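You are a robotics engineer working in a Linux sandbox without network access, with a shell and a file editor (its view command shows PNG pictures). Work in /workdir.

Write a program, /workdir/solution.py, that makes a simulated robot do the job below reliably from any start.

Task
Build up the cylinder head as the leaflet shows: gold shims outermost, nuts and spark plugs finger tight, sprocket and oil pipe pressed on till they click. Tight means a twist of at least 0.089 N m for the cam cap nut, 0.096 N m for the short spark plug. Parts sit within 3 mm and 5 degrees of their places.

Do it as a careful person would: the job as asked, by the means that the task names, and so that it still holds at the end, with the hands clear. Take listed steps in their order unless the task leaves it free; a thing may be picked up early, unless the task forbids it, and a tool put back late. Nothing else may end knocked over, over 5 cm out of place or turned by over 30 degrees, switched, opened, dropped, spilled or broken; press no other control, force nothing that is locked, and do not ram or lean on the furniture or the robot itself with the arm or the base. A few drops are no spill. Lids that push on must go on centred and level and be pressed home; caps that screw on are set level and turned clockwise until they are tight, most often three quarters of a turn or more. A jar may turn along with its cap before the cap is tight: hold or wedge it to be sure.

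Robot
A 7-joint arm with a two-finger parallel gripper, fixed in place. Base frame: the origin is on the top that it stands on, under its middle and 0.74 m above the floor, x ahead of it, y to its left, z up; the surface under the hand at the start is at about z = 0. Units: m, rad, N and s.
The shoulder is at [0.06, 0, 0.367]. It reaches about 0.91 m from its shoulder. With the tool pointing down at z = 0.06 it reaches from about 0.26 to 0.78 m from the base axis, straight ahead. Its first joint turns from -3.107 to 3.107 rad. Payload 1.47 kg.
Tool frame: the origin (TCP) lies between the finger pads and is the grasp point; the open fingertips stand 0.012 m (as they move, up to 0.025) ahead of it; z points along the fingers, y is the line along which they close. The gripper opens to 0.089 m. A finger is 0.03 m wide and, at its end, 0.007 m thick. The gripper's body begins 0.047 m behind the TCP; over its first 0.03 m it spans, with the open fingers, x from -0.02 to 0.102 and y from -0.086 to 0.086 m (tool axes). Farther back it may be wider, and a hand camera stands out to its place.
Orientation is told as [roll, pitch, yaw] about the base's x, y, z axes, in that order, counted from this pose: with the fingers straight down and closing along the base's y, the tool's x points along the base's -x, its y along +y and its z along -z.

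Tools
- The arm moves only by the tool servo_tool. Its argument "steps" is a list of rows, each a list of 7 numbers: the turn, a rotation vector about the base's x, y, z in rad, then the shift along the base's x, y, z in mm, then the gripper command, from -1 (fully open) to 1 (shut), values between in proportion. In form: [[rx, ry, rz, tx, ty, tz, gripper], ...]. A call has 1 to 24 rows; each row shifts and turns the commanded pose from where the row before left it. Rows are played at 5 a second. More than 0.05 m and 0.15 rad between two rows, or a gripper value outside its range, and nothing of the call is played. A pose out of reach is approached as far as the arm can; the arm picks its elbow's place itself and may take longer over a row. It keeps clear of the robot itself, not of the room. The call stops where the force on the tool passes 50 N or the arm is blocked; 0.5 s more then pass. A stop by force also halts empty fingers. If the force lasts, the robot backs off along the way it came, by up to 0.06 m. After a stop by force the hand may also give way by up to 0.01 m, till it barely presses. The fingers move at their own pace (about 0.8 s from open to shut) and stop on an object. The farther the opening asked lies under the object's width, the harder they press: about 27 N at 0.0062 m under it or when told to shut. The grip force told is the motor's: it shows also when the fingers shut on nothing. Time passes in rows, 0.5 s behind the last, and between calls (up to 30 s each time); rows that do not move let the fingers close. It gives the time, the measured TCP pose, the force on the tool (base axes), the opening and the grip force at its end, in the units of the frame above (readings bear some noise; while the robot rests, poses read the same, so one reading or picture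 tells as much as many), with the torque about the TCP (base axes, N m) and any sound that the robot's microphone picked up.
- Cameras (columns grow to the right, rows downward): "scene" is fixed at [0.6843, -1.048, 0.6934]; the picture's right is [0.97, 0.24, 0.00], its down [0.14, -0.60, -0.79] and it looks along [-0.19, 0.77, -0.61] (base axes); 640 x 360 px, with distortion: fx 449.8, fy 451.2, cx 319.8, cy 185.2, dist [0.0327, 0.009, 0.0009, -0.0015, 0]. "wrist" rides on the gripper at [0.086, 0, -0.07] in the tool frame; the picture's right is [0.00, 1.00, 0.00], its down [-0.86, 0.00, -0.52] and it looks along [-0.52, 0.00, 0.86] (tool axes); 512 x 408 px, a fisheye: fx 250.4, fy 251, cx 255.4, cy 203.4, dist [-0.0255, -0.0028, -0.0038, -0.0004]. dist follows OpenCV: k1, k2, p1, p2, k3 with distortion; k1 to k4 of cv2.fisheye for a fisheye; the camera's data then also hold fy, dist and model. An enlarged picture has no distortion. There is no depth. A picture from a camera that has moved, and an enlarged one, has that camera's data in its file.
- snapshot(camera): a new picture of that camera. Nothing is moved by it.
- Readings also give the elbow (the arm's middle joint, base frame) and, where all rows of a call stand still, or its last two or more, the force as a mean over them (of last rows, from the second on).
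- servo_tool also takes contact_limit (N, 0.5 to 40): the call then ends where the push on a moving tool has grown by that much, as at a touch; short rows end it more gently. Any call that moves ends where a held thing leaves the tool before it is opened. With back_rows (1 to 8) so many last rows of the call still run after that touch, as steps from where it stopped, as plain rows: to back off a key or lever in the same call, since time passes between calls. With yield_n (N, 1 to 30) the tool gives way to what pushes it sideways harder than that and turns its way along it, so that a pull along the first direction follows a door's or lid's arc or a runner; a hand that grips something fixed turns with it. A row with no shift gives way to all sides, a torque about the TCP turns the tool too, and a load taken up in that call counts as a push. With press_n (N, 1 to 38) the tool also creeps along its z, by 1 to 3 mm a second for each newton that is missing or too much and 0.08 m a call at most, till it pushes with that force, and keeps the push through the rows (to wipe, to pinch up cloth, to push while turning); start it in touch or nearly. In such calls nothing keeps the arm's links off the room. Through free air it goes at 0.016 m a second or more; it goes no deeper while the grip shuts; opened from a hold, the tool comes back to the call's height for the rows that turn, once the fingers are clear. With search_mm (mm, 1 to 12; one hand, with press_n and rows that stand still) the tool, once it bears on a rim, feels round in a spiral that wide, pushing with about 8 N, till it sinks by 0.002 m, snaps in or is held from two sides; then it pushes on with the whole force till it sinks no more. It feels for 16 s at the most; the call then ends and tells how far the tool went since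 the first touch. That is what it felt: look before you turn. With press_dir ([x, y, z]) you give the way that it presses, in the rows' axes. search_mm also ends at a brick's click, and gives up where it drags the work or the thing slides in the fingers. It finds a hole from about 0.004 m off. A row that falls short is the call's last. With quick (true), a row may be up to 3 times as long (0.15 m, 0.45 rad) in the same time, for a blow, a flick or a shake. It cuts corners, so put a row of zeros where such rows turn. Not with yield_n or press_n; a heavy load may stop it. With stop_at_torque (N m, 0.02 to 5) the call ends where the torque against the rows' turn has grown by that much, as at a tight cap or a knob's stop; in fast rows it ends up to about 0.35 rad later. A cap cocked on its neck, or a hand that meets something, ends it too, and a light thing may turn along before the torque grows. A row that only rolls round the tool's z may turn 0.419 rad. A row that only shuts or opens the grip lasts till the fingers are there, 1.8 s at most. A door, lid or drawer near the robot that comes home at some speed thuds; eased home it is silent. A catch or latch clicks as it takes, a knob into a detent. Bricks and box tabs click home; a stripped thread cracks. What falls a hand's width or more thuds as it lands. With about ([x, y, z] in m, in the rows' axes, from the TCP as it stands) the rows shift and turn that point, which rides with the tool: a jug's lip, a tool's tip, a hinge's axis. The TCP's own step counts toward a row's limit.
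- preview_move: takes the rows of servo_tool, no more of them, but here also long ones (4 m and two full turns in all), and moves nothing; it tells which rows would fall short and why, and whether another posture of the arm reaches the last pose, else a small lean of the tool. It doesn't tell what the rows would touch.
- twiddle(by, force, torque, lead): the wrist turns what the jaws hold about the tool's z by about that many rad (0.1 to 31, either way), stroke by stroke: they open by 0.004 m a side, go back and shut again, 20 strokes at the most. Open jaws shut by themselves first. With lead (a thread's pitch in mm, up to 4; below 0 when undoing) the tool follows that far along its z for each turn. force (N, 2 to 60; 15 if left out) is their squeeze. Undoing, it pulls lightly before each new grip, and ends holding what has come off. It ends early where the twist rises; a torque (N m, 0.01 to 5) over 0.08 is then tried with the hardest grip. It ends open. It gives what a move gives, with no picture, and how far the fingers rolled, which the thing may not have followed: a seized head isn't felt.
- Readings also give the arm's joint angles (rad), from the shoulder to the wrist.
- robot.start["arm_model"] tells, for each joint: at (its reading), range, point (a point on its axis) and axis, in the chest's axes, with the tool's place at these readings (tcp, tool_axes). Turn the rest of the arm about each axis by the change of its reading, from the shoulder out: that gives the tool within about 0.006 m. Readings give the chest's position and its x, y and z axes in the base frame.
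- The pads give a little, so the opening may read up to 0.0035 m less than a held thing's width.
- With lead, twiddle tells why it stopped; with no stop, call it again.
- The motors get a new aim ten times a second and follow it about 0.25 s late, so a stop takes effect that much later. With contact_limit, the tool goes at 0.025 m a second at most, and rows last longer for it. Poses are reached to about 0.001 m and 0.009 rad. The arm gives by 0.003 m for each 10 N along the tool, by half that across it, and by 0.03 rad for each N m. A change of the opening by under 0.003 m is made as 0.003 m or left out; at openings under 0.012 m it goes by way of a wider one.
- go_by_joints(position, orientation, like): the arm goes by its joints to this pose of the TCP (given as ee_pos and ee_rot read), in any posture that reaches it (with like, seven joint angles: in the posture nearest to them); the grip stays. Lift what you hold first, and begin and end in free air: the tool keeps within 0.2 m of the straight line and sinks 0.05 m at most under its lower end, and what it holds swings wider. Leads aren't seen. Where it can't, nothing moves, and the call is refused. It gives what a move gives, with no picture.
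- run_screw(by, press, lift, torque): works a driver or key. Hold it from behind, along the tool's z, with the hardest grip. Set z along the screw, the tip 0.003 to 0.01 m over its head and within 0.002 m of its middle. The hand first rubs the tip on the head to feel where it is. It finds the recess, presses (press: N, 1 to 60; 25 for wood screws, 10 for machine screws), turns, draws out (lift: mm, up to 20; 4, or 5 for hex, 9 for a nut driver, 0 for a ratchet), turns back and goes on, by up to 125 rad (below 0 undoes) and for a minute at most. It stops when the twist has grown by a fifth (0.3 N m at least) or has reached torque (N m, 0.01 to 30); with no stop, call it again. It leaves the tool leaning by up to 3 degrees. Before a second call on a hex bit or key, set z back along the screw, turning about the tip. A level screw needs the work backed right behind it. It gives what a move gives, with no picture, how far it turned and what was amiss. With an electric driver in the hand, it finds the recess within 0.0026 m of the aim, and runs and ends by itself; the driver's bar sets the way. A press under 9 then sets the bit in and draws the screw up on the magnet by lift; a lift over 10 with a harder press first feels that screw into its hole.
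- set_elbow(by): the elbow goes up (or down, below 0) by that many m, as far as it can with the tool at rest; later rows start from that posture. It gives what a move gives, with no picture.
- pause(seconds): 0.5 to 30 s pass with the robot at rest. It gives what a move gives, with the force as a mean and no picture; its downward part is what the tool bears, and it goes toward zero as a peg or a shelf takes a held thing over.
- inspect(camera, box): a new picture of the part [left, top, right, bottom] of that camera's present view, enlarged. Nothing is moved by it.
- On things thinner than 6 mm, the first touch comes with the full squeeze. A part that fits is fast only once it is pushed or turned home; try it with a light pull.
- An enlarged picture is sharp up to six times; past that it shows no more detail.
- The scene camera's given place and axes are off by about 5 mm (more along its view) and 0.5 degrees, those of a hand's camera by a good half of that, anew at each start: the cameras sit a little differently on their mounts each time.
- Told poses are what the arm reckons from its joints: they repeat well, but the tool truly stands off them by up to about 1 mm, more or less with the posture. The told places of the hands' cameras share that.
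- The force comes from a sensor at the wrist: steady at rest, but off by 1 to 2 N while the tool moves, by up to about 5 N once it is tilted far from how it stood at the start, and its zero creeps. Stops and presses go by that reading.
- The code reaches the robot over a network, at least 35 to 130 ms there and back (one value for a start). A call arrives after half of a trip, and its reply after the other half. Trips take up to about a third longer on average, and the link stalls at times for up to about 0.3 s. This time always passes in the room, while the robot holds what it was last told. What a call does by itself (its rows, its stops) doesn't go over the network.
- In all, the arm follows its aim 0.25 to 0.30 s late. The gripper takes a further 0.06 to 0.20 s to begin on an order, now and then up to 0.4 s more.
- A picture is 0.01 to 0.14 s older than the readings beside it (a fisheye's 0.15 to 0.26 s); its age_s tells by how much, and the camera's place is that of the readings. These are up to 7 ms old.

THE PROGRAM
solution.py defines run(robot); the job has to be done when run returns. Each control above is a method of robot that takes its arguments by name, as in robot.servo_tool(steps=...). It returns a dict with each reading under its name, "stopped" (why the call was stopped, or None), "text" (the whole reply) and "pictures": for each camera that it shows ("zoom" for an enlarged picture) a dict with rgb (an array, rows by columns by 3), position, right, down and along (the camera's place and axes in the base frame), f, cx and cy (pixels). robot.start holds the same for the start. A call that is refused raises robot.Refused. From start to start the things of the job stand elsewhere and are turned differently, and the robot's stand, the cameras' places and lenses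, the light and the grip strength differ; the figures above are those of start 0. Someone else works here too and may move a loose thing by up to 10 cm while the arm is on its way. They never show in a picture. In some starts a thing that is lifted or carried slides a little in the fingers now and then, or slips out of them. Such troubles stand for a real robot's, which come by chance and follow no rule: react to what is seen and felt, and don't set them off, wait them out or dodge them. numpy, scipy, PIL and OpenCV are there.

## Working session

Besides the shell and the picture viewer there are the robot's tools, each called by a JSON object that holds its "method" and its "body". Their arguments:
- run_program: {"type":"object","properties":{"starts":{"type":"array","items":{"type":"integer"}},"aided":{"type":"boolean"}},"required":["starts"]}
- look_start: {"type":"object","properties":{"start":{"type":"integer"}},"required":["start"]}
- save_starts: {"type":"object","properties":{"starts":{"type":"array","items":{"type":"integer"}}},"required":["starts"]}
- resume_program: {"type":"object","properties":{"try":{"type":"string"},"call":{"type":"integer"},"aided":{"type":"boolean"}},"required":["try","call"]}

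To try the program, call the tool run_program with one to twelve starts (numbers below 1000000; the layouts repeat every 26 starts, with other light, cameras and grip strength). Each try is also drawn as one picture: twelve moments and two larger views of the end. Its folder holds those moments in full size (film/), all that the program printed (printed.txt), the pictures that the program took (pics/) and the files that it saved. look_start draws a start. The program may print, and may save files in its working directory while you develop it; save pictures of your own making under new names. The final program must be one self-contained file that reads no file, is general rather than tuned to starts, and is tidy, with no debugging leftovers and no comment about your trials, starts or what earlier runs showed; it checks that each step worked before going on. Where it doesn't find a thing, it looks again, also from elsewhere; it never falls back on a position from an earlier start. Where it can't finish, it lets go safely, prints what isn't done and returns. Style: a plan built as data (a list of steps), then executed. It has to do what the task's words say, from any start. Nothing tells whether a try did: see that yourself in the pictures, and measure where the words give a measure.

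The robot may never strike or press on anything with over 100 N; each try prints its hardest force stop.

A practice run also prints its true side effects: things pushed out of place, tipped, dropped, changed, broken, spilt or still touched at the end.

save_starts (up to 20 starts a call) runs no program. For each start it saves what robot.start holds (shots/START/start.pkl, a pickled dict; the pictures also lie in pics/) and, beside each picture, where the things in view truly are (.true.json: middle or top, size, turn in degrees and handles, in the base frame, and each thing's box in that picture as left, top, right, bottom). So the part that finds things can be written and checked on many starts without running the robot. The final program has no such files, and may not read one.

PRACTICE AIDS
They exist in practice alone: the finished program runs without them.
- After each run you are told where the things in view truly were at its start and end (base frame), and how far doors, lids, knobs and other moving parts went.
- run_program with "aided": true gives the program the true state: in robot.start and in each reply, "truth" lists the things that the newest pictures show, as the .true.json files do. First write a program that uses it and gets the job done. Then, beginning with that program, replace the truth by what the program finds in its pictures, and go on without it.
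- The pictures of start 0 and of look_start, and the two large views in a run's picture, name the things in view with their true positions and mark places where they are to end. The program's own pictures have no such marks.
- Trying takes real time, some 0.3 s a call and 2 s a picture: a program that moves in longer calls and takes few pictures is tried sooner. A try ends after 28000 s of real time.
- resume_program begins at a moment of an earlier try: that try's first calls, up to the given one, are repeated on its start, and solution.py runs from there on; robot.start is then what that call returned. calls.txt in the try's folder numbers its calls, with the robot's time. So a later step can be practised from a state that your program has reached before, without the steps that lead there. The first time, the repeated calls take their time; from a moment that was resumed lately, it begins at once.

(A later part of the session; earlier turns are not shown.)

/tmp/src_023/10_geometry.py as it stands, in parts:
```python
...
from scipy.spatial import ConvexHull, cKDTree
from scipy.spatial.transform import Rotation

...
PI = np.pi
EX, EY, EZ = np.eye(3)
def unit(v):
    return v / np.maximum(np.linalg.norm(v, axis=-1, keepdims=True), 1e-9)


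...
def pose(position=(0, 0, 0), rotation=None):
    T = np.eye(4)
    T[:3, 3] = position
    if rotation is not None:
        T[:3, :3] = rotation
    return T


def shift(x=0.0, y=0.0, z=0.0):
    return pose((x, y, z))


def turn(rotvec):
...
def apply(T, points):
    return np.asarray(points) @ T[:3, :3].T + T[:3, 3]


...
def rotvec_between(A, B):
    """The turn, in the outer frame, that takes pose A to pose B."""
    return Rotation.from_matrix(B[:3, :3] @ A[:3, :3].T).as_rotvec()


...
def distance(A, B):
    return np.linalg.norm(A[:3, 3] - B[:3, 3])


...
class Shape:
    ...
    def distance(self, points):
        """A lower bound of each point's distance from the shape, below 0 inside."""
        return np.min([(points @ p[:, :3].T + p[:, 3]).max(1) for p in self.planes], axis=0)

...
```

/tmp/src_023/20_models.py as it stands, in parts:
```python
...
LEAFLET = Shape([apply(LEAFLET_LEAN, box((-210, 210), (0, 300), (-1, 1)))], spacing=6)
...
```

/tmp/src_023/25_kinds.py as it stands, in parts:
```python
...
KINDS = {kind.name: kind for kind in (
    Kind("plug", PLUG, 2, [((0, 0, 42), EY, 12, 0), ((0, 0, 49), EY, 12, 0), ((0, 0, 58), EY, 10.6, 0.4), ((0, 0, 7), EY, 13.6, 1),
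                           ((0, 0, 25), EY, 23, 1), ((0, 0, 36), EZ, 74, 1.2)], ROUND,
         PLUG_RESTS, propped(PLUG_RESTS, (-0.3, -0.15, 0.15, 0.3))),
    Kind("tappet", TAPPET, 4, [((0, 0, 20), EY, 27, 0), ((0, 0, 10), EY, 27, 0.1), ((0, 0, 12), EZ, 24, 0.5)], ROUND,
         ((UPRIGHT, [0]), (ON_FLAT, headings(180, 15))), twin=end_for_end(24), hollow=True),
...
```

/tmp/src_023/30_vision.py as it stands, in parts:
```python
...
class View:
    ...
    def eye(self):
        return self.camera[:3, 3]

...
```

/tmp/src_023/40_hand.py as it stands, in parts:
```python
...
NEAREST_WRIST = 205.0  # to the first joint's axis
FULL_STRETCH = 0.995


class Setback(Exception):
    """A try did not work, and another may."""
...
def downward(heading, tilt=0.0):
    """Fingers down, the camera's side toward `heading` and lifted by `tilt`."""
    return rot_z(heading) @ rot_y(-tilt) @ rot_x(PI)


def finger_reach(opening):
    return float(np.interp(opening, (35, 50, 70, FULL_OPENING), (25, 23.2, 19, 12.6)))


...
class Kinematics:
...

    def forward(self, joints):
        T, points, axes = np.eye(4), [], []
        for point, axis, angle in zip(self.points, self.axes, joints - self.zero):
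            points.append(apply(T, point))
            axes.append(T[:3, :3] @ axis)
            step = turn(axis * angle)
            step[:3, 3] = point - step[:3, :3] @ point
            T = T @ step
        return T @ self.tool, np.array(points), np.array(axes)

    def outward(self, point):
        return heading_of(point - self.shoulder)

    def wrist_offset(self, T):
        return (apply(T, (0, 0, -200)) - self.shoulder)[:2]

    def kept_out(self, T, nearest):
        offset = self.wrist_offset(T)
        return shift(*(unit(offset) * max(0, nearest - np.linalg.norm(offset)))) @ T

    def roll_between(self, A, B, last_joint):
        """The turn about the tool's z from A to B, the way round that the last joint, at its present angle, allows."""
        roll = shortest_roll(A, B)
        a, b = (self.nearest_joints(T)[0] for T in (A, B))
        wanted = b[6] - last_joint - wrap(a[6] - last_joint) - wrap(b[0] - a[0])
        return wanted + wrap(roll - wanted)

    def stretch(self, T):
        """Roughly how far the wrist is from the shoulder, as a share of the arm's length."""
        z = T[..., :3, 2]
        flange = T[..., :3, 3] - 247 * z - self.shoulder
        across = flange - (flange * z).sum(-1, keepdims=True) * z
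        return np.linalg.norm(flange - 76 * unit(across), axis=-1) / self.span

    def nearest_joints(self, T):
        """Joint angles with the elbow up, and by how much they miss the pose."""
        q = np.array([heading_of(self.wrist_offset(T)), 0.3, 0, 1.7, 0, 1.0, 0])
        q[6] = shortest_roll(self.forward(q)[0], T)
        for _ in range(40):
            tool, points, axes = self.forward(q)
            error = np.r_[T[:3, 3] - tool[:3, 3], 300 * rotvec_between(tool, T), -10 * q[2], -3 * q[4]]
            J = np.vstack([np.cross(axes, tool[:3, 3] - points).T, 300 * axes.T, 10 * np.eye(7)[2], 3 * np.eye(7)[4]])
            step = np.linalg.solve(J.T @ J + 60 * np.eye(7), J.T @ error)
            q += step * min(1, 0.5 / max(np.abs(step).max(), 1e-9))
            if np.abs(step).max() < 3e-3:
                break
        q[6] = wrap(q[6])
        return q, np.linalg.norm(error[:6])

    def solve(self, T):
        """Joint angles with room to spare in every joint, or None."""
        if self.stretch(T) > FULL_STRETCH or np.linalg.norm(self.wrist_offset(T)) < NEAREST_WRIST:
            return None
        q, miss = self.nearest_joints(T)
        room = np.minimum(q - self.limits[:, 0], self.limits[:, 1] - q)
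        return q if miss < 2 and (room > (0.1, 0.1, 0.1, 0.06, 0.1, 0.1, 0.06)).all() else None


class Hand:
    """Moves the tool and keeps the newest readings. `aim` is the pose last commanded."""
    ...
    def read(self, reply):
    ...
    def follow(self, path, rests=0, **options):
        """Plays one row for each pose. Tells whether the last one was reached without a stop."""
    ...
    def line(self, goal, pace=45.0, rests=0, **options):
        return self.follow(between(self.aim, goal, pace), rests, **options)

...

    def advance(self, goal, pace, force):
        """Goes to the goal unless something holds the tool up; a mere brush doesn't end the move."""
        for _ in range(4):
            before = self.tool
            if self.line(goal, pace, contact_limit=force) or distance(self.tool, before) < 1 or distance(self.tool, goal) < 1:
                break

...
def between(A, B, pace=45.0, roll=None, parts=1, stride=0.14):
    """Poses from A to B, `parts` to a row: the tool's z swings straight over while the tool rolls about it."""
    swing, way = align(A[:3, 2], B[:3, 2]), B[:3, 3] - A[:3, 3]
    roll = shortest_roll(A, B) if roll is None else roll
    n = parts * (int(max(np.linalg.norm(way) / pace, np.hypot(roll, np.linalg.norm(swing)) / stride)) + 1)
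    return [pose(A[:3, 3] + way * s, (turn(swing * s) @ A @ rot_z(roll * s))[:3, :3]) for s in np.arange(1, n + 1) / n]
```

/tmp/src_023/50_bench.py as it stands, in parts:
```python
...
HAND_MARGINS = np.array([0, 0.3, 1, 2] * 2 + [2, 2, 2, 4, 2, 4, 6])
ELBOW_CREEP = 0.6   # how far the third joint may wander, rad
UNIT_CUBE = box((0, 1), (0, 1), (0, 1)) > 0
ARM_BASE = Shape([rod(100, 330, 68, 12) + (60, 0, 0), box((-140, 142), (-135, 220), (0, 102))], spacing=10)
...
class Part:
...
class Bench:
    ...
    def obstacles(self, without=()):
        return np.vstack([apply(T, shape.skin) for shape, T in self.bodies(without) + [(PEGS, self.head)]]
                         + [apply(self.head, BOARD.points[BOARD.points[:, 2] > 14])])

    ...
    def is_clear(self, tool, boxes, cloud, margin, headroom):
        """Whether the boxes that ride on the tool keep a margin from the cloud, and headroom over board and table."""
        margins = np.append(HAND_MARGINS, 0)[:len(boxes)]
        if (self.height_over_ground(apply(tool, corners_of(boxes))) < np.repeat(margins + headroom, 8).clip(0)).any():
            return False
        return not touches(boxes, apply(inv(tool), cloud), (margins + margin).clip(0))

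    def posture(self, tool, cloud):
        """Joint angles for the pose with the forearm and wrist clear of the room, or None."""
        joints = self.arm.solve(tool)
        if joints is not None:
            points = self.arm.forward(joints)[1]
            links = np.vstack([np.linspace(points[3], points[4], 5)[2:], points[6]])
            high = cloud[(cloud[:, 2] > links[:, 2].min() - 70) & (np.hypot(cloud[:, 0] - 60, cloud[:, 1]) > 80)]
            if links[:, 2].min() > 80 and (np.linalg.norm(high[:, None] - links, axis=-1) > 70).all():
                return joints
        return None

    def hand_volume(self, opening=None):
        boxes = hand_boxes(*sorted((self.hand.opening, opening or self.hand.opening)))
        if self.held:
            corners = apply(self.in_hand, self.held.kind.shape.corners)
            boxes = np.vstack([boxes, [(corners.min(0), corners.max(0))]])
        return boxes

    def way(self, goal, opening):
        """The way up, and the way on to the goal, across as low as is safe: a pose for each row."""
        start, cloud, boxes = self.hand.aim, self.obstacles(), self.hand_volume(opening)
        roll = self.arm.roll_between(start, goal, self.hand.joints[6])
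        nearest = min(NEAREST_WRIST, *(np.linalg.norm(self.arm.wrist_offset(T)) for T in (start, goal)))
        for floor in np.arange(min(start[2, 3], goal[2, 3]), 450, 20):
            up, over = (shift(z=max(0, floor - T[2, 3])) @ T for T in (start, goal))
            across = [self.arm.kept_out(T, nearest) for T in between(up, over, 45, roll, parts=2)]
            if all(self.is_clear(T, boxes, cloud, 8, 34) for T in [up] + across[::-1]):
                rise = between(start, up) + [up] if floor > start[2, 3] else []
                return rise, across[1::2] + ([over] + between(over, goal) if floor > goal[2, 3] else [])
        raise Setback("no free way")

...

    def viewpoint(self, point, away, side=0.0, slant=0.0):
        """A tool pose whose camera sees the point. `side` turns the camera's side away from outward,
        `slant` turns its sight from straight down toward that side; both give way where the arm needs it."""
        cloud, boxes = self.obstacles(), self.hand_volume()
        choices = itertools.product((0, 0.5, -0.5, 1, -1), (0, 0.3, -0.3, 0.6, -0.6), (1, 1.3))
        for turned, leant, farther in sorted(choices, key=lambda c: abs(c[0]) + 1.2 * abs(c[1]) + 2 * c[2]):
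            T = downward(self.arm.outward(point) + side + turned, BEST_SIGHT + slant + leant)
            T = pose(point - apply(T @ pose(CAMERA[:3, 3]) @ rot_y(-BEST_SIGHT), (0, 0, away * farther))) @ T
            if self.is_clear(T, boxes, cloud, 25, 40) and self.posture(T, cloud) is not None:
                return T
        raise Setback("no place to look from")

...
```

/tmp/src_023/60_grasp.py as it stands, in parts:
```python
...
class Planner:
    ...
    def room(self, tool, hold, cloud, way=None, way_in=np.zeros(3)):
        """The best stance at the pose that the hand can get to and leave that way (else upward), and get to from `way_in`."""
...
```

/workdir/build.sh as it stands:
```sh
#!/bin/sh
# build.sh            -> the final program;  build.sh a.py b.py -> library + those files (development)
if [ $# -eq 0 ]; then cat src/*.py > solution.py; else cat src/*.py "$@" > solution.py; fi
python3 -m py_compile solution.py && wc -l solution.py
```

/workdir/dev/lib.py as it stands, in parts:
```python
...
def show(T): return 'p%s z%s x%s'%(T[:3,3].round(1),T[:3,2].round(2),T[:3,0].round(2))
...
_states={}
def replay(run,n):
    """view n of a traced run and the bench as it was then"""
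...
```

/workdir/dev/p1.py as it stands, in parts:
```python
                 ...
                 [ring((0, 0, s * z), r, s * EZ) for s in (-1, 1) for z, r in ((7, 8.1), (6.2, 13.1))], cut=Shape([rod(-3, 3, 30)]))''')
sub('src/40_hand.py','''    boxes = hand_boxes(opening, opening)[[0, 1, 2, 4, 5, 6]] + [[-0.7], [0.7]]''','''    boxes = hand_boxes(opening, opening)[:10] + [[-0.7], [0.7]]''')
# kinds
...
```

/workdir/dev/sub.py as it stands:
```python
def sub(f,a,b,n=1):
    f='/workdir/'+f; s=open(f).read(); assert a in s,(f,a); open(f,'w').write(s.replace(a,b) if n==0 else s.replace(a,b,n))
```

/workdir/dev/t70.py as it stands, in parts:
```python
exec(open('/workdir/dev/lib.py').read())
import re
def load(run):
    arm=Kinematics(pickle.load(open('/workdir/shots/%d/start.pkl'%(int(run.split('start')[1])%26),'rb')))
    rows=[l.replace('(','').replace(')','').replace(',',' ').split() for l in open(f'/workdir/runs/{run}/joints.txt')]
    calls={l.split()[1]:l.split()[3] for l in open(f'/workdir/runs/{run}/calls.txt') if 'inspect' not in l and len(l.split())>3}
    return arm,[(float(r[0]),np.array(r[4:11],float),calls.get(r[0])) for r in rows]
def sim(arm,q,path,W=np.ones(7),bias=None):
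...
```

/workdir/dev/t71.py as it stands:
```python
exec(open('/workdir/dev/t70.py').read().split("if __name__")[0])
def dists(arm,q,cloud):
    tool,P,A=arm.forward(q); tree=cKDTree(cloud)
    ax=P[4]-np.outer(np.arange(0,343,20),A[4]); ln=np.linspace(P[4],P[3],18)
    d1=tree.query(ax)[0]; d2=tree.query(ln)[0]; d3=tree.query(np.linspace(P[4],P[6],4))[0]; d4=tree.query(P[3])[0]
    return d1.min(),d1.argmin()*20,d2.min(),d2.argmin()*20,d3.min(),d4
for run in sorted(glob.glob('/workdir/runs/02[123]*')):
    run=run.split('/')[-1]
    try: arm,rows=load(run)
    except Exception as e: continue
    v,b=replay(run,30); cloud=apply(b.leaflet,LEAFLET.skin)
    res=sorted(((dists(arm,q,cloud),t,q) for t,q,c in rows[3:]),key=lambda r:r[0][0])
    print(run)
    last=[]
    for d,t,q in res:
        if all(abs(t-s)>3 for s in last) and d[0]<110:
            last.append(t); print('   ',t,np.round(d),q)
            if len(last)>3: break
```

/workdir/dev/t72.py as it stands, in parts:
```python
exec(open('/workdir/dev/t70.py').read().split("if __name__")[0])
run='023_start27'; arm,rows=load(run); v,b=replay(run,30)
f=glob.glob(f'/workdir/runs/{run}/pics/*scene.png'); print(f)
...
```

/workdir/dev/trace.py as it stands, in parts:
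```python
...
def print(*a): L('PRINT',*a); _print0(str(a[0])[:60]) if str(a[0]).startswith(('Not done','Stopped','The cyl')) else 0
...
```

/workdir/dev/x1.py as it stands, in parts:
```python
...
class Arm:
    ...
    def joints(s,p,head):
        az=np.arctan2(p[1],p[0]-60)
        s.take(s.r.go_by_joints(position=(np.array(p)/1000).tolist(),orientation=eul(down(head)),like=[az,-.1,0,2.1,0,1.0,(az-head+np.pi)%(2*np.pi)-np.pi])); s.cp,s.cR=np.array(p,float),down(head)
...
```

View /workdir/v/a.png

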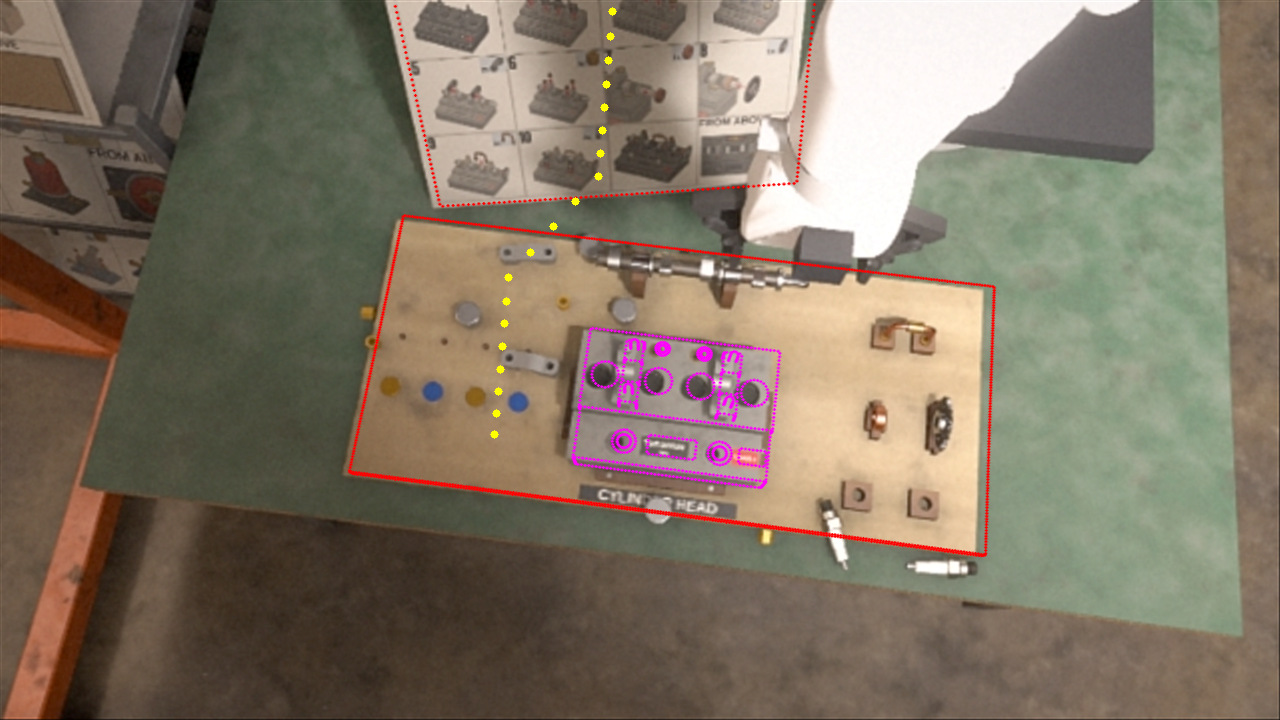

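```bash
cd /workdir; cat > dev/t73.py <<'E'
exec(open('/workdir/dev/t71.py').read().split("for run in")[0])
run='023_start27'; arm,rows=load(run); v,b=replay(run,30); cloud=apply(b.leaflet,LEAFLET.skin)
R={t:q for t,q,c in rows}
for t in (573.8,579.5,581.8,586.1,591.9): print(t,np.round(dists(arm,R[t],cloud)),show(arm.forward(R[t])[0]))
for s in np.linspace(0,1,9):
    q=R[582.6]*(1-s)+s*R[586.1]; print(np.round(dists(arm,q,cloud)),arm.forward(q)[0][:3,3],arm.forward(q)[1][4])
A=arm.forward(R[579.5])[0]; B=arm.forward(R[591.9])[0]; q=R[579.5]
for T in between(A,shift(z=40)@B,10,stride=.1):
    q=sim(arm,q,[T]); print(q,np.round(dists(arm,q,cloud)),arm.forward(q)[1][4])
print(cloud[:,2].max())
E
python3 dev/t73.py
```

```text
573.8 [408. 200. 349. 340. 391. 349.] p[ 554.3 -425.1   92. ] z[-0. -0. -1.] x[-0.97  0.25  0.  ]
579.5 [152. 220. 147. 220. 221. 184.] p[ 546.  -431.4  122.6] z[ 0.79  0.   -0.61] x[ 0.53 -0.51  0.68]
581.8 [104. 220. 107. 240. 200. 149.] p[ 548.5 -436.7  149.5] z[ 0.87 -0.01 -0.5 ] x[ 0.49 -0.05  0.87]
586.1 [279.   0. 279.   0. 267. 333.] p[ 549.9 -438.3  151.7] z[ 0.87 -0.02 -0.5 ] x[ 0.49 -0.04  0.87]
591.9 [236.   0. 236.   0. 225. 306.] p[ 545.4 -431.5   81.4] z[ 0.88  0.01 -0.47] x[ 0.47 -0.    0.88]
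[104. 220. 107. 240. 200. 149.] [ 548.54 -436.73  149.54] [ 317.76 -366.45  241.68]
[127. 220. 126. 240. 200. 163.] [ 536.24 -404.85   79.11] [ 327.43 -357.34  223.44]
[152. 220. 147. 220. 201. 182.] [ 514.84 -380.53   31.2 ] [ 333.   -353.31  212.54]
[178. 200. 169. 220. 202. 206.] [ 494.11 -366.27    5.58] [ 336.6  -354.14  209.87]
[203. 180. 192. 200. 194. 232.] [ 481.63 -362.74    0.03] [ 340.   -358.86  215.94]
[217.   0. 214. 180. 196. 259.] [ 481.7  -369.55   12.19] [ 344.41 -366.03  230.9 ]
[233.   0. 233.   0. 208. 286.] [ 495.14 -385.74   40.95] [ 350.34 -373.91  254.46]
[254.   0. 254.   0. 232. 311.] [ 519.6  -409.57   86.91] [ 357.62 -380.8   286.  ]
[279.   0. 279.   0. 267. 333.] [ 549.92 -438.29  151.69] [ 365.44 -385.24  324.47]
[-1.78  1.23  1.01  1.94 -0.18 -0.01 -0.77] [138. 220. 136. 220. 214. 173.] [ 330.51 -361.2   246.4 ]
[-1.8   1.27  1.02  1.94 -0.24 -0.01 -0.85] [125. 220. 125. 240. 207. 162.] [ 326.56 -361.7   239.54]
[-1.82  1.31  1.04  1.94 -0.29 -0.02 -0.92] [111. 220. 113. 240. 200. 152.] [ 322.83 -362.2   232.57]
[-1.85  1.36  1.05  1.94 -0.35 -0.02 -1.  ] [ 98. 240. 101. 240. 194. 141.] [ 319.31 -362.71  225.52]
[-1.87  1.4   1.07  1.94 -0.41 -0.02 -1.07] [ 83. 240.  89. 240. 187. 131.] [ 316.02 -363.22  218.4 ]
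[-1.89  1.45  1.08  1.93 -0.46 -0.02 -1.15] [ 69. 240.  77. 240. 181. 120.] [ 312.97 -363.7   211.23]
265.9475066749526
```

View /workdir/runs/023_start27/film/08_580s.png

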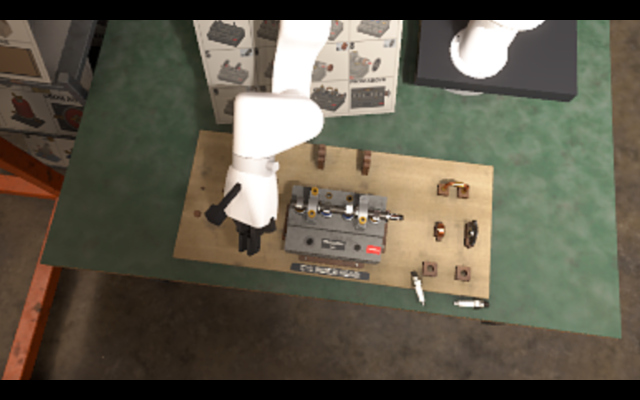

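```bash
cd /workdir; grep -l set_elbow dev/* runs/*/solution.py runs/*/calls.txt 2>/dev/null; cat dev/e_common.py | head -60; cat dev/arm1.py | head -30
```

```text
import pickle, time
np.set_printoptions(precision=1,suppress=True,linewidth=200)
LOG=open('log.txt','w')
def log(*a): print(*a,file=LOG,flush=True)
SKIP=('t','ee_pos','ee_rot','contact_force','ft_torque','opening','joint angles','elbow','chest position','chest axes',"joints allow a turn about the tool's z of",'gripper_force')
class X(Hand):
    def __init__(s,robot,H):
        s.H=H; s.r=robot; s.views=[]
        if 'arm_model' not in robot.start or 'wrist' not in robot.start.get('pictures',{}):
            st=pickle.load(open('/workdir/shots/1/start.pkl','rb')) if False else None
        s.robot=robot; s.lens=dict(f=250.4,cx=255.4,cy=203.4,dist=[-0.0255,-0.0028,-0.0038,-0.0004],rgb=np.zeros((408,512,3)))
        s.mounting=shift(1.2,-1.6,0.5)@turn(np.array([1.3,-1.05,-3.2])/1000); s.read(robot.start); s.aim=s.tool
        s.command=-1.0 if robot.start['gripper_force']<1 else 1.0
        if robot.start['gripper_force']<1: s.command=1-2*s.opening/88.8
    def read(s,r): Hand.read(s,r); s.reply=r
    def st(s,tag):
        log(tag,'t',s.reply['t'],'uvz',(inv(s.H)@s.tool)[:3,3],'err',apply(inv(s.H),s.tool[:3,3])-apply(inv(s.H),s.aim[:3,3]),'w',round(s.opening,1),'F',s.force@s.H[:3,:3],'M',(s.torque@s.H[:3,:3]*1000).round(0),[l.replace("the force on the tool changed by as much as was asked; the commanded pose now lies on the row's line, as far along as the tool got","TOUCH") for l in s.text.split('\n') if l.split(':')[0] not in SKIP+('mean force','stops so far') and l.strip()])
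    def hj(s,T): return wrap(heading_of(T[:3,3]-(60,0,0))-heading_of(T[:3,0] if abs(T[2,0])<.9 else T[:3,2]))
    def go(s,G,high=230):
        A=s.aim; z=max(high,0)
        up=pose((0,0,max(0,z-A[2,3])))@A; over=pose((0,0,max(0,z-G[2,3])))@G
        az=wrap(heading_of(G[:3,3]-(60,0,0))-heading_of(A[:3,3]-(60,0,0)))
        spin=az-(s.hj(G)-s.hj(A))
        ok=s.follow(between(A,up)+between(up,over,roll=s.arm.roll_between(up,over))+between(over,G),rests=1)
        if not ok: s.st('GO FAILED')
        s.settle(G)
    def at(s,u,v,z,heading,tilt=0): return s.H@shift(u,v,z)@downward(heading,tilt)
    def move(s,du=0,dv=0,dz=0,**kw): return s.line(pose(s.H[:3,:3]@(du,dv,dz))@s.aim,**kw)
    def pic(s,p,r=40):
        v=s.picture(np.array(p,float),r); return v
    def tip(s,r=45): return s.pic(apply(s.tool,(0,0,25)),r)
    def scene(s,p,half=45):
        v=View(s.r.snapshot(camera='scene')['pictures']['scene']) if not hasattr(s,'sv') else s.sv
        s.sv=v; c=v.project(np.array(p,float))
        s.r.inspect(camera='scene',box=[int(c[0]-half*1.78),int(c[1]-half),int(c[0]+half*1.78),int(c[1]+half)])
    def truth(s,*names):
        for t in s.r.snapshot(camera='wrist').get('truth',{}) or []: log('   ',t['name'],apply(inv(s.H),np.array(t['centre'])*1000),t['yaw'],t['tilt'],t['foot_top_z']) if any(n in t['name'] for n in names) else 0
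H1=shift(458.6,-270.2)@rot_z(PI/2)
ARM1={'arm_model': {'at': [-1.81951, -0.93724, 1.23325, 2.24292, 0.87965, 1.41023, 2.16508], 'range': [[-3.05433, 3.05433], [-2.02458, 2.05949], [-3.05433, 3.05433], [-0.05236, 3.15905], [-3.05433, 3.05433], [-1.65806, 3.10669], [-3.05433, 3.05433]], 'point': [[0.06, 0.0, 0.0], [0.06, 0.0, 0.0], [0.1181, 0.2289, 0.1735], [0.1636, 0.2067, 0.1875], [0.4073, -0.046, 0.1816], [0.4073, -0.046, 0.1816], [0.45, -0.1089, 0.0846]], 'axis': [[0.0, 0.0, 1.0], [0.9692, -0.2461, 0.0], [0.1983, 0.7811, 0.592], [0.4584, 0.46, -0.7604], [0.5544, -0.8168, -0.1598], [0.8274, 0.5616, 0.0003], [0.0003, 0.0, -1.0]], 'slides': [False, False, False, False, False, False, False], 'tcp': [0.4501, -0.1089, -0.0652], 'tool_axes': [[-1.0, -0.0019, -0.0003], [-0.0019, 1.0, 0.0], [0.0003, 0.0, -1.0]]}, 'chest position': [0.0001, -0.0002, 0.367], 'chest axes': [[1.0, 0.0004, 0.0], [-0.0004, 1.0, 0.0], [0.0, 0.0, 1.0]]}
```

```bash
cd /workdir; cat > dev/e7.py <<'E'

def run(robot):
    hand=Hand(robot); arm=hand.arm; f=open('log.txt','w'); np.set_printoptions(precision=2,suppress=True,linewidth=200)
    def st(tag,r=None): print(tag,'t',hand.t,hand.joints,hand.tool[:3,3].round(1),'elbow',arm.forward(hand.joints)[1][3].round(),[l for l in hand.text.split('\n') if not l.startswith(('t:','ee_','contact','ft_','opening','gripper','joint','chest','elbow:'))],file=f,flush=True)
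    r0=hand.read
    def rd(r): r0(r); hand.t=r['t']
    hand.read=rd; hand.t=0
    def up(by=0.3):
        try: hand.read(robot.set_elbow(by=by))
        except robot.Refused as e: print('refused',e,file=f)
        st('  up%.2f'%by)
    hand.line(shift(z=380-hand.aim[2,3])@hand.aim); st('start'); up(); up()
    def go(p,h,t):
        G=pose(p)@downward(h,t); hand.follow(between(hand.aim,G,45,arm.roll_between(hand.aim,G,hand.joints[6])),rests=1); st('go'); up()
        print('     solve',arm.solve(hand.tool),file=f)
    go((500,0,330),0,0); go((500,0,330),2.6,0); go((500,0,330),-2.6,0); go((600,150,330),0.4,1.05); go((600,150,330),-0.6,1.05); go((500,200,330),2,1.05); go((500,200,330),-1,-0.8); go((350,100,330),2.5,0.2); go((330,0,400),-2,0.2); go((650,100,250),0.6,0.7); up(-0.05); up(0.05)
E
./build.sh dev/e7.py
```

```text
2003 solution.py
```

{"method": "run_program", "body": {"starts": [0]}}

```text
start 0: the program ran to its end; ended at 78 s after 29 calls; force stops 0; side effects: none; picture: runs/024_start0/film.png
truly, at the start (base frame, m): bucket tappet middle [0.363, -0.364, 0.027], turned 53.0 degrees; gold valve shim middle [0.485, -0.575, 0.025], turned 90.0 degrees; bucket tappet middle [0.399, -0.431, 0.027], turned -159.0 degrees; blue valve shim middle [0.485, -0.528, 0.025], turned 90.0 degrees; bucket tappet middle [0.6, -0.578, 0.012], turned -180.0 degrees; blue valve shim middle [0.485, -0.434, 0.025], turned 90.0 degrees; bucket tappet middle [0.599, -0.196, 0.012], turned -115.0 degrees; gold valve shim middle [0.485, -0.481, 0.025], turned 90.0 degrees; twin camshaft middle [0.327, -0.251, 0.075], turned -109.0 degrees; cam bearing cap middle [0.32, -0.576, 0.025], turned 58.0 degrees; cam bearing cap middle [0.444, -0.474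, 0.025], turned -1.0 degrees; thrust spacer middle [0.455, -0.045, 0.035], turned -180.0 degrees; cam cap nut middle [0.403, -0.584, 0.022], turned 7.0 degrees; cam cap nut middle [0.448, -0.53, 0.022], turned 177.0 degrees; cam cap nut middle [0.36, -0.309, 0.022], turned -101.0 degrees; cam cap nut middle [0.523, -0.399, 0.022], turned -141.0 degrees
truly, at the end (base frame, m): bucket tappet middle [0.363, -0.364, 0.027], turned 53.0 degrees; gold valve shim middle [0.485, -0.575, 0.025], turned 90.0 degrees; bucket tappet middle [0.399, -0.431, 0.027], turned -159.0 degrees; blue valve shim middle [0.485, -0.528, 0.025], turned 90.0 degrees; bucket tappet middle [0.6, -0.578, 0.012], turned -180.0 degrees; blue valve shim middle [0.485, -0.434, 0.025], turned 90.0 degrees; bucket tappet middle [0.599, -0.196, 0.012], turned -115.0 degrees; gold valve shim middle [0.485, -0.481, 0.025], turned 90.0 degrees; twin camshaft middle [0.327, -0.251, 0.075], turned -109.0 degrees; cam bearing cap middle [0.32, -0.576, 0.025], turned 58.0 degrees; cam bearing cap middle [0.444, -0.474, 0.025], turned -1.0 degrees; thrust spacer middle [0.455, -0.045, 0.035], turned -180.0 degrees; cam cap nut middle [0.403, -0.584, 0.022], turned 7.0 degrees; cam cap nut middle [0.448, -0.53, 0.022], turned 177.0 degrees; cam cap nut middle [0.36, -0.309, 0.022], turned -101.0 degrees; cam cap nut middle [0.523, -0.399, 0.022], turned -141.0 degrees
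```

```bash
cd /workdir; cut -c1-300 runs/024_start0/log.txt
```

```text
start t 1.0 [-1.73 -0.89  1.09  2.09  0.76  1.57  2.29] [457.4 -74.3 380.3] elbow [139. 204. 569.] []
  up0.30 t 3.0 [-0.53 -0.26  0.31  2.15  0.09  1.24  2.88] [457.5 -74.1 379.1] elbow [ 44.  28. 663.] ['out of reach, approached as far as the arm can: row 1']
  up0.30 t 4.0 [-0.53 -0.26  0.31  2.15  0.09  1.24  2.88] [458.  -74.  379.7] elbow [ 44.  28. 663.] ['out of reach, approached as far as the arm can: row 1']
go t 9.5 [-0.18 -0.09  0.17  2.13  0.02  1.1  -0.02] [501.5  -0.8 329.8] elbow [ 86.   5. 663.] []
  up0.30 t 10.4 [-0.18 -0.09  0.17  2.13  0.02  1.1  -0.02] [501.5  -0.9 329.8] elbow [ 86.   5. 663.] ['out of reach, approached as far as the arm can: row 1']
     solve [-0.   -0.09 -0.    2.13 -0.    1.1  -0.  ]
go t 15.0 [-0.05 -0.09  0.05  2.14  0.    1.1  -2.6 ] [501.4  -0.5 329.5] elbow [ 85.   2. 664.] []
  up0.30 t 16.0 [-0.05 -0.09  0.05  2.14  0.    1.1  -2.6 ] [501.4  -0.5 329.5] elbow [ 85.   2. 664.] ['out of reach, approached as far as the arm can: row 1']
     solve [ 0.   -0.09 -0.    2.14 -0.    1.1  -2.6 ]
go t 25.1 [-0.24 -0.1   0.23  2.14  0.03  1.09  2.58] [500.7  -0.2 328.9] elbow [ 84.   7. 664.] []
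  up0.30 t 26.0 [-0.24 -0.1   0.23  2.14  0.03  1.09  2.58] [500.7  -0.2 328.9] elbow [ 84.   7. 664.] ['out of reach, approached as far as the arm can: row 1']
     solve [-0.   -0.1  -0.    2.14  0.    1.09  2.6 ]
go t 29.0 [-1.68 -1.43  1.12  2.26  1.55  1.68  3.06] [540.2  57.5 328.8] elbow [137. 280. 431.] ['out of reach, approached as far as the arm can: row 11 (row 11: joint 7 at its end (1 is at the shoulder); short by 0.007 m and 0.14 rad)']
  up0.30 t 29.9 [-1.67 -1.41  1.12  2.26  1.54  1.67  3.06] [539.9  57.8 329.1] elbow [135. 280. 436.] ['out of reach, approached as far as the arm can: row 1']
     solve [ 0.09 -0.19 -0.    2.38  0.23  0.57 -2.5 ]
go t 36.6 [-1.3  -1.73  1.44  2.17  1.26  0.77  0.42] [599.3 151.4 328.4] elbow [ 31. 294. 328.] []
  up0.30 t 39.3 [-1.33 -0.55  1.7   2.21 -0.9   0.49  1.87] [600.3 151.3 329.1] elbow [ 73. 167. 613.] []
     solve [ 0.56  0.13 -0.01  2.15 -1.39  0.93  2.11]
go t 44.4 [-0.46  0.36  0.54  1.88  0.79  1.46 -2.22] [498.7 200.9 328.8] elbow [202. -40. 626.] []
  up0.30 t 45.3 [-0.46  0.36  0.54  1.88  0.79  1.46 -2.21] [498.6 201.  328.7] elbow [201. -39. 626.] ['out of reach, approached as far as the arm can: row 1']
     solve [-0.01  0.32  0.02  1.87  0.91  1.57 -2.29]
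go t 50.6 [-0.12  0.29  0.25  1.8   0.64  1.48  0.94] [498.6 201.3 328.7] elbow [192.  -2. 634.] []
  up0.30 t 51.7 [-0.12  0.29  0.25  1.8   0.64  1.48  0.94] [498.6 201.3 328.7] elbow [192.  -2. 634.] ['out of reach, approached as far as the arm can: row 1']
     solve [0.09 0.28 0.02 1.8  0.69 1.51 0.9 ]
go t 58.4 [ 0.01 -0.47  0.19  2.45  0.24  1.3  -2.41] [347.8 103.1 328.7] elbow [-26.   9. 652.] []
  up0.30 t 59.3 [ 0.01 -0.47  0.19  2.45  0.24  1.3  -2.41] [347.9 103.2 328.7] elbow [-26.   9. 652.] ['out of reach, approached as far as the arm can: row 1']
     solve [ 0.23 -0.46 -0.    2.46  0.16  1.28 -2.33]
go t 67.4 [-0.35 -0.71  0.38  2.4   0.05  1.49  1.93] [328.2   4.1 398.2] elbow [-77.  71. 621.] []
  up0.30 t 68.5 [-0.23 -0.68  0.29  2.4  -0.01  1.49  1.99] [328.3   4.  398.2] elbow [-78.  48. 626.] ['out of reach, approached as far as the arm can: row 1']
     solve [ 0.16 -0.64  0.01  2.39 -0.17  1.51  2.18]
go t 73.3 [ 0.12  0.28  0.07  2.12  1.24  0.26 -1.56] [647.5 104.4 247.5] elbow [189.  19. 635.] []
  up0.30 t 74.2 [ 0.12  0.28  0.07  2.12  1.24  0.26 -1.56] [647.6 104.2 247.9] elbow [189.  19. 635.] ['out of reach, approached as far as the arm can: row 1']
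     solve [ 0.15  0.28  0.04  2.12  1.24  0.27 -1.56]
  up-0.05 t 76.2 [ 1.24  0.66 -1.25  2.1   1.68  0.81 -1.65] [648.  104.  248.6] elbow [170. 166. 588.] []
  up0.05 t 77.9 [ 0.45  0.29 -0.29  2.11  1.35  0.35 -1.61] [648.5 104.  248.1] elbow [185.  44. 633.] []
```

```bash
cd /workdir/dev; cat > p7.py <<'E'
from sub import sub
H='src/40_hand.py'; B='src/50_bench.py'
sub(H,'''    def forward(self, joints):
        T, points, axes = np.eye(4), [], []
        for point, axis, angle in zip(self.points, self.axes, joints - self.zero):
            points.append(apply(T, point))
            axes.append(T[:3, :3] @ axis)
            step = turn(axis * angle)
            step[:3, 3] = point - step[:3, :3] @ point
            T = T @ step
        return T @ self.tool, np.array(points), np.array(axes)
''','''    def forward(self, joints):
        """The tool's pose, a point on each joint's axis, and how the tool moves with each joint."""
        turns = Rotation.from_rotvec(self.axes * (joints - self.zero)[:, None]).as_matrix()
        frames = [np.eye(4)]
        for point, R in zip(self.points, turns):
            frames.append(frames[-1] @ pose(point - R @ point, R))
        tool, frames = frames[-1] @ self.tool, np.array(frames[:-1])
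        points = np.einsum("kij,kj->ki", frames[:, :3, :3], self.points) + frames[:, :3, 3]
        axes = np.einsum("kij,kj->ki", frames[:, :3, :3], self.axes)
        return tool, points, np.vstack([np.cross(axes, tool[:3, 3] - points).T, LEVER * axes.T])

    def slack(self, joints):
        return np.minimum(joints - self.limits[:, 0], self.limits[:, 1] - joints)

    def swivel(self, joints):
        """How far the elbow has swung aside from the top."""
        _, shoulder, _, elbow, wrist, *_ = self.forward(joints)[1]
        a, b = (unit(np.cross(wrist - shoulder, v)) for v in (elbow - shoulder, EZ))
        return np.arccos(np.clip(a @ b, -1, 1))

    def servoed(self, joints, T):
        """The joints after the tool has gone on to a pose near by: they move as little as they can."""
        for _ in range(3):
            tool, _, J = self.forward(joints)
            joints = joints + J.T @ np.linalg.solve(J @ J.T + 25 * np.eye(6), pose_error(tool, T))
        return joints

    def raised(self, joints):
        """The joints after the elbow has gone up with the tool at rest."""
        T = self.forward(joints)[0]
        for _ in range(40):
            idle = 0.12 * np.linalg.svd(self.forward(joints)[2])[2][-1]
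            lower, higher = (self.forward(joints + s * idle)[1][3, 2] for s in (-1, 1))
            if abs(higher - lower) < 3 or self.slack(joints).min() < 0:
                break
            joints = self.servoed(joints + np.sign(higher - lower) * idle, T)
        return joints
''')
sub(H,'''            tool, points, axes = self.forward(q)
            error = np.r_[T[:3, 3] - tool[:3, 3], 300 * rotvec_between(tool, T), -10 * q[2], -3 * q[4]]
            J = np.vstack([np.cross(axes, tool[:3, 3] - points).T, 300 * axes.T, 10 * np.eye(7)[2], 3 * np.eye(7)[4]])
''','''            tool, _, J = self.forward(q)
            error = np.r_[pose_error(tool, T), -10 * q[2], -3 * q[4]]
            J = np.vstack([J, 10 * np.eye(7)[2], 3 * np.eye(7)[4]])
''')
sub(H,'''        room = np.minimum(q - self.limits[:, 0], self.limits[:, 1] - q)
        return q if miss < 2 and (room > (0.1, 0.1, 0.1, 0.06, 0.1, 0.1, 0.06)).all() else None
''','''        return q if miss < 2 and (self.slack(q) > (0.1, 0.1, 0.1, 0.06, 0.1, 0.1, 0.06)).all() else None
''')
sub(H,'''FULL_STRETCH = 0.995
''','''FULL_STRETCH = 0.995
LEVER = 300.0          # the shift that counts as much as a turn of one rad
''')
sub(H,'''def finger_reach(''','''def pose_error(T, goal):
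    return np.r_[goal[:3, 3] - T[:3, 3], LEVER * rotvec_between(T, goal)]


def finger_reach(''')
sub(H,'''    def advance(self''','''    def raise_elbow(self):
        self.read(self.robot.set_elbow(by=0.3))
        self.aim = self.tool

    def advance(self''')
sub(B,'''ELBOW_CREEP = 0.6   # how far the third joint may wander, rad
''','''ARM_RADII = np.array([100, 95, 88, 80, 76, 76, 76, 68])     # from the elbow to the wrist, and at the flange
''')
a=open('/workdir/'+B).read()
i,j=a.index('    def posture('),a.index('    def hand_volume(')
a=a[:i]+'''    def arm_room(self, joints, cloud):
        """The gap between the arm and the things on the bench, up to 50 mm."""
        points = self.arm.forward(joints)[1]
        links = np.vstack([np.linspace(points[3], points[4], 7), points[6]])
        high = cloud[(cloud[:, 2] > (links[:, 2] - ARM_RADII).min() - 50) & (np.hypot(cloud[:, 0] - 60, cloud[:, 1]) > 80)]
        return min((cdist(high, links) - ARM_RADII).min(initial=50), (links[:, 2] - ARM_RADII).min() - 10)

    def posture(self, tool, cloud):
        """Joint angles for the pose with the elbow up and the arm clear of the room, or None."""
        joints = self.arm.solve(tool)
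        return joints if joints is not None and self.arm_room(joints, cloud) > 0 else None

'''+a[j:]
i,j=a.index('    def way('),a.index('    def viewpoint(')
a=a[:i]+'''    def legs(self, path, cloud):
        """The path, split where the elbow has to be raised; None if the arm can't follow it clear of the room."""
        arm, joints, legs = self.arm, self.hand.joints, [[]]
        least_room, least_slack = min(-5, self.arm_room(joints, cloud) - 5), min(0.03, arm.slack(joints).min())
        for T in path:
            onward = arm.servoed(joints, T)
            is_tight = self.arm_room(onward, cloud) < 25 or arm.slack(onward).min() < 0.1
            if arm.swivel(onward) > (0.25 if is_tight else 0.8) and np.abs((raised := arm.raised(joints)) - joints).max() > 0.2:
                onward = arm.servoed(raised, T)
                legs.append([])
            is_smooth = np.linalg.norm(pose_error(arm.forward(onward)[0], T)) < 3
            if not is_smooth or self.arm_room(onward, cloud) < least_room or arm.slack(onward).min() < least_slack:
                return None
            legs[-1].append(T)
            joints = onward
        return legs

    def way(self, goal, opening):
        """The way up, and the legs of the way on to the goal, across as low as is safe: a pose for each row."""
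        start, cloud, boxes = self.hand.aim, self.obstacles(), self.hand_volume(opening)
        likelier = self.arm.roll_between(start, goal, self.hand.joints[6])
        nearest = min(NEAREST_WRIST, *(np.linalg.norm(self.arm.wrist_offset(T)) for T in (start, goal)))
        floors = np.arange(min(start[2, 3], goal[2, 3]), 450, 20)
        for roll, floor in itertools.product((likelier, likelier - np.copysign(2 * PI, likelier)), floors):
            up, over = (shift(z=max(0, floor - T[2, 3])) @ T for T in (start, goal))
            across = [self.arm.kept_out(T, nearest) for T in between(up, over, 45, roll, parts=2)]
            if all(self.is_clear(T, boxes, cloud, 8, 34) for T in [up] + across[::-1]):
                rise = between(start, up) + [up] if floor > start[2, 3] else []
                legs = self.legs(rise + across[1::2] + ([over] + between(over, goal) if floor > goal[2, 3] else []), cloud)
                if legs:
                    return rise, legs
        raise Setback("no free way")

'''+a[j:]
open('/workdir/'+B,'w').write(a)
sub('src/10_geometry.py','from scipy.spatial.transform','from scipy.spatial.distance import cdist\nfrom scipy.spatial.transform')
E
python3 p7.py; cat > t74.py <<'E'
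exec(open('/workdir/dev/lib.py').read())
import time
for run in sys.argv[1:]:
    v,b=replay(run,30); S=_states[run]; n=0; T0=time.time(); bad=0; raises=0; longs=0
    joints=None
    for d,e in zip(S[20:],S[21:]):
        if distance(d['tool'],e['tool'])<25 and np.linalg.norm(rotvec_between(d['tool'],e['tool']))<.2: continue
        b.head=e['head']; b.parts=[Part(KINDS[k],T,f,l) for k,T,f,l in d['parts']]; b.held=None
        st=d['tool']; go=e['tool']
        if e['opening']<d['opening']-3 and distance(st,go)<60: continue
        st,go=(shift(z=max(0,(90 if T[2,3]<100 else 190)-T[2,3]))@T for T in (st,go))
        b.hand.aim=st; b.hand.opening=min(d['opening'],30)
        if joints is None: joints=b.arm.nearest_joints(st)[0]
        for T in between(b.arm.forward(joints)[0],st): joints=b.arm.servoed(joints,T)
        b.hand.joints=joints; n+=1
        try: rise,legs=b.way(go,None)
        except Setback: bad+=1; print('  NO WAY',d['n'],joints,'->',b.arm.solve(go),show(st),show(go)); joints=None; continue
        raises+=len(legs)-1; longs+=sum(map(len,legs))>45
        for k,leg in enumerate(legs):
            if k: joints=b.arm.raised(joints)
            for T in leg: joints=b.arm.servoed(joints,T)
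    print(run,n,'travels',bad,'bad',raises,'raises',longs,'long','%.2f s each'%((time.time()-T0)/n),flush=True)
E
(python3 t74.py 023_start27 023_start14 022_start9 > /tmp/a.txt &  python3 t74.py 023_start25 023_start32 022_start18 > /tmp/b.txt; wait); cut -c1-330 /tmp/a.txt /tmp/b.txt
```

```text
023_start27 111 travels 0 bad 4 raises 0 long 0.08 s each
  NO WAY 48 [ 0.18  1.   -0.61  1.41 -2.49 -0.94  2.79] -> [ 0.74  0.59  0.    1.62  0.01  0.92 -0.84] p[550.5 -76.2  90. ] z[-0.  0. -1.] x[ 0.97 -0.25 -0.  ] p[506.6 407.5 190. ] z[-0.    0.01 -1.  ] x[0.   1.   0.01]
023_start14 107 travels 1 bad 3 raises 1 long 0.15 s each
022_start9 90 travels 0 bad 2 raises 0 long 0.07 s each
  NO WAY 182 [ 3.   -0.4  -2.93  2.32 -0.2   0.43 -0.3 ] -> [ 0.87  0.28 -0.    2.1  -0.    0.76  0.08] p[505.8  40.9  90. ] z[ 0. -0. -1.] x[0.86 0.52 0.  ] p[383.7 380.1 190. ] z[-0. -0. -1.] x[ 0.71  0.71 -0.  ]
  NO WAY 267 [ 2.39  0.72 -2.4   2.72  0.38  0.85  0.6 ] -> [-0.46 -0.53 -0.01  2.72  0.27  0.82 -1.1 ] p[389.3 -35.9 280.7] z[ 0.15 -0.2  -0.97] x[ 0.57 -0.78  0.25] p[ 370.5 -119.4  280.5] z[ 0.22  0.11 -0.97] x[0.87 0.43 0.25]
023_start25 185 travels 2 bad 5 raises 0 long 0.11 s each
  NO WAY 81 [ 2.76  0.63 -1.59  2.39  0.83  1.2   0.07] -> [ 1.23 -0.24 -0.    2.74  0.07  0.61 -0.95] p[148.4 347.7 190. ] z[-0.21 -0.13 -0.97] x[ 0.84  0.49 -0.24] p[164.3 313.3 190. ] z[-0.03  0.04 -1.  ] x[-0.53  0.84  0.05]
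  NO WAY 184 [ 3.   -0.3  -2.92  2.5  -0.17  0.35  0.52] -> [ 0.94  0.2   0.    2.23  0.01  0.71 -0.11] p[457.2  40.8  90. ] z[ 0.  0. -1.] x[ 0.96 -0.29 -0.  ] p[334.9 380.5 190. ] z[ 0.    0.01 -1.  ] x[0.5  0.87 0.01]
023_start32 162 travels 2 bad 3 raises 0 long 0.13 s each
022_start18 28 travels 0 bad 0 raises 0 long 0.07 s each
```

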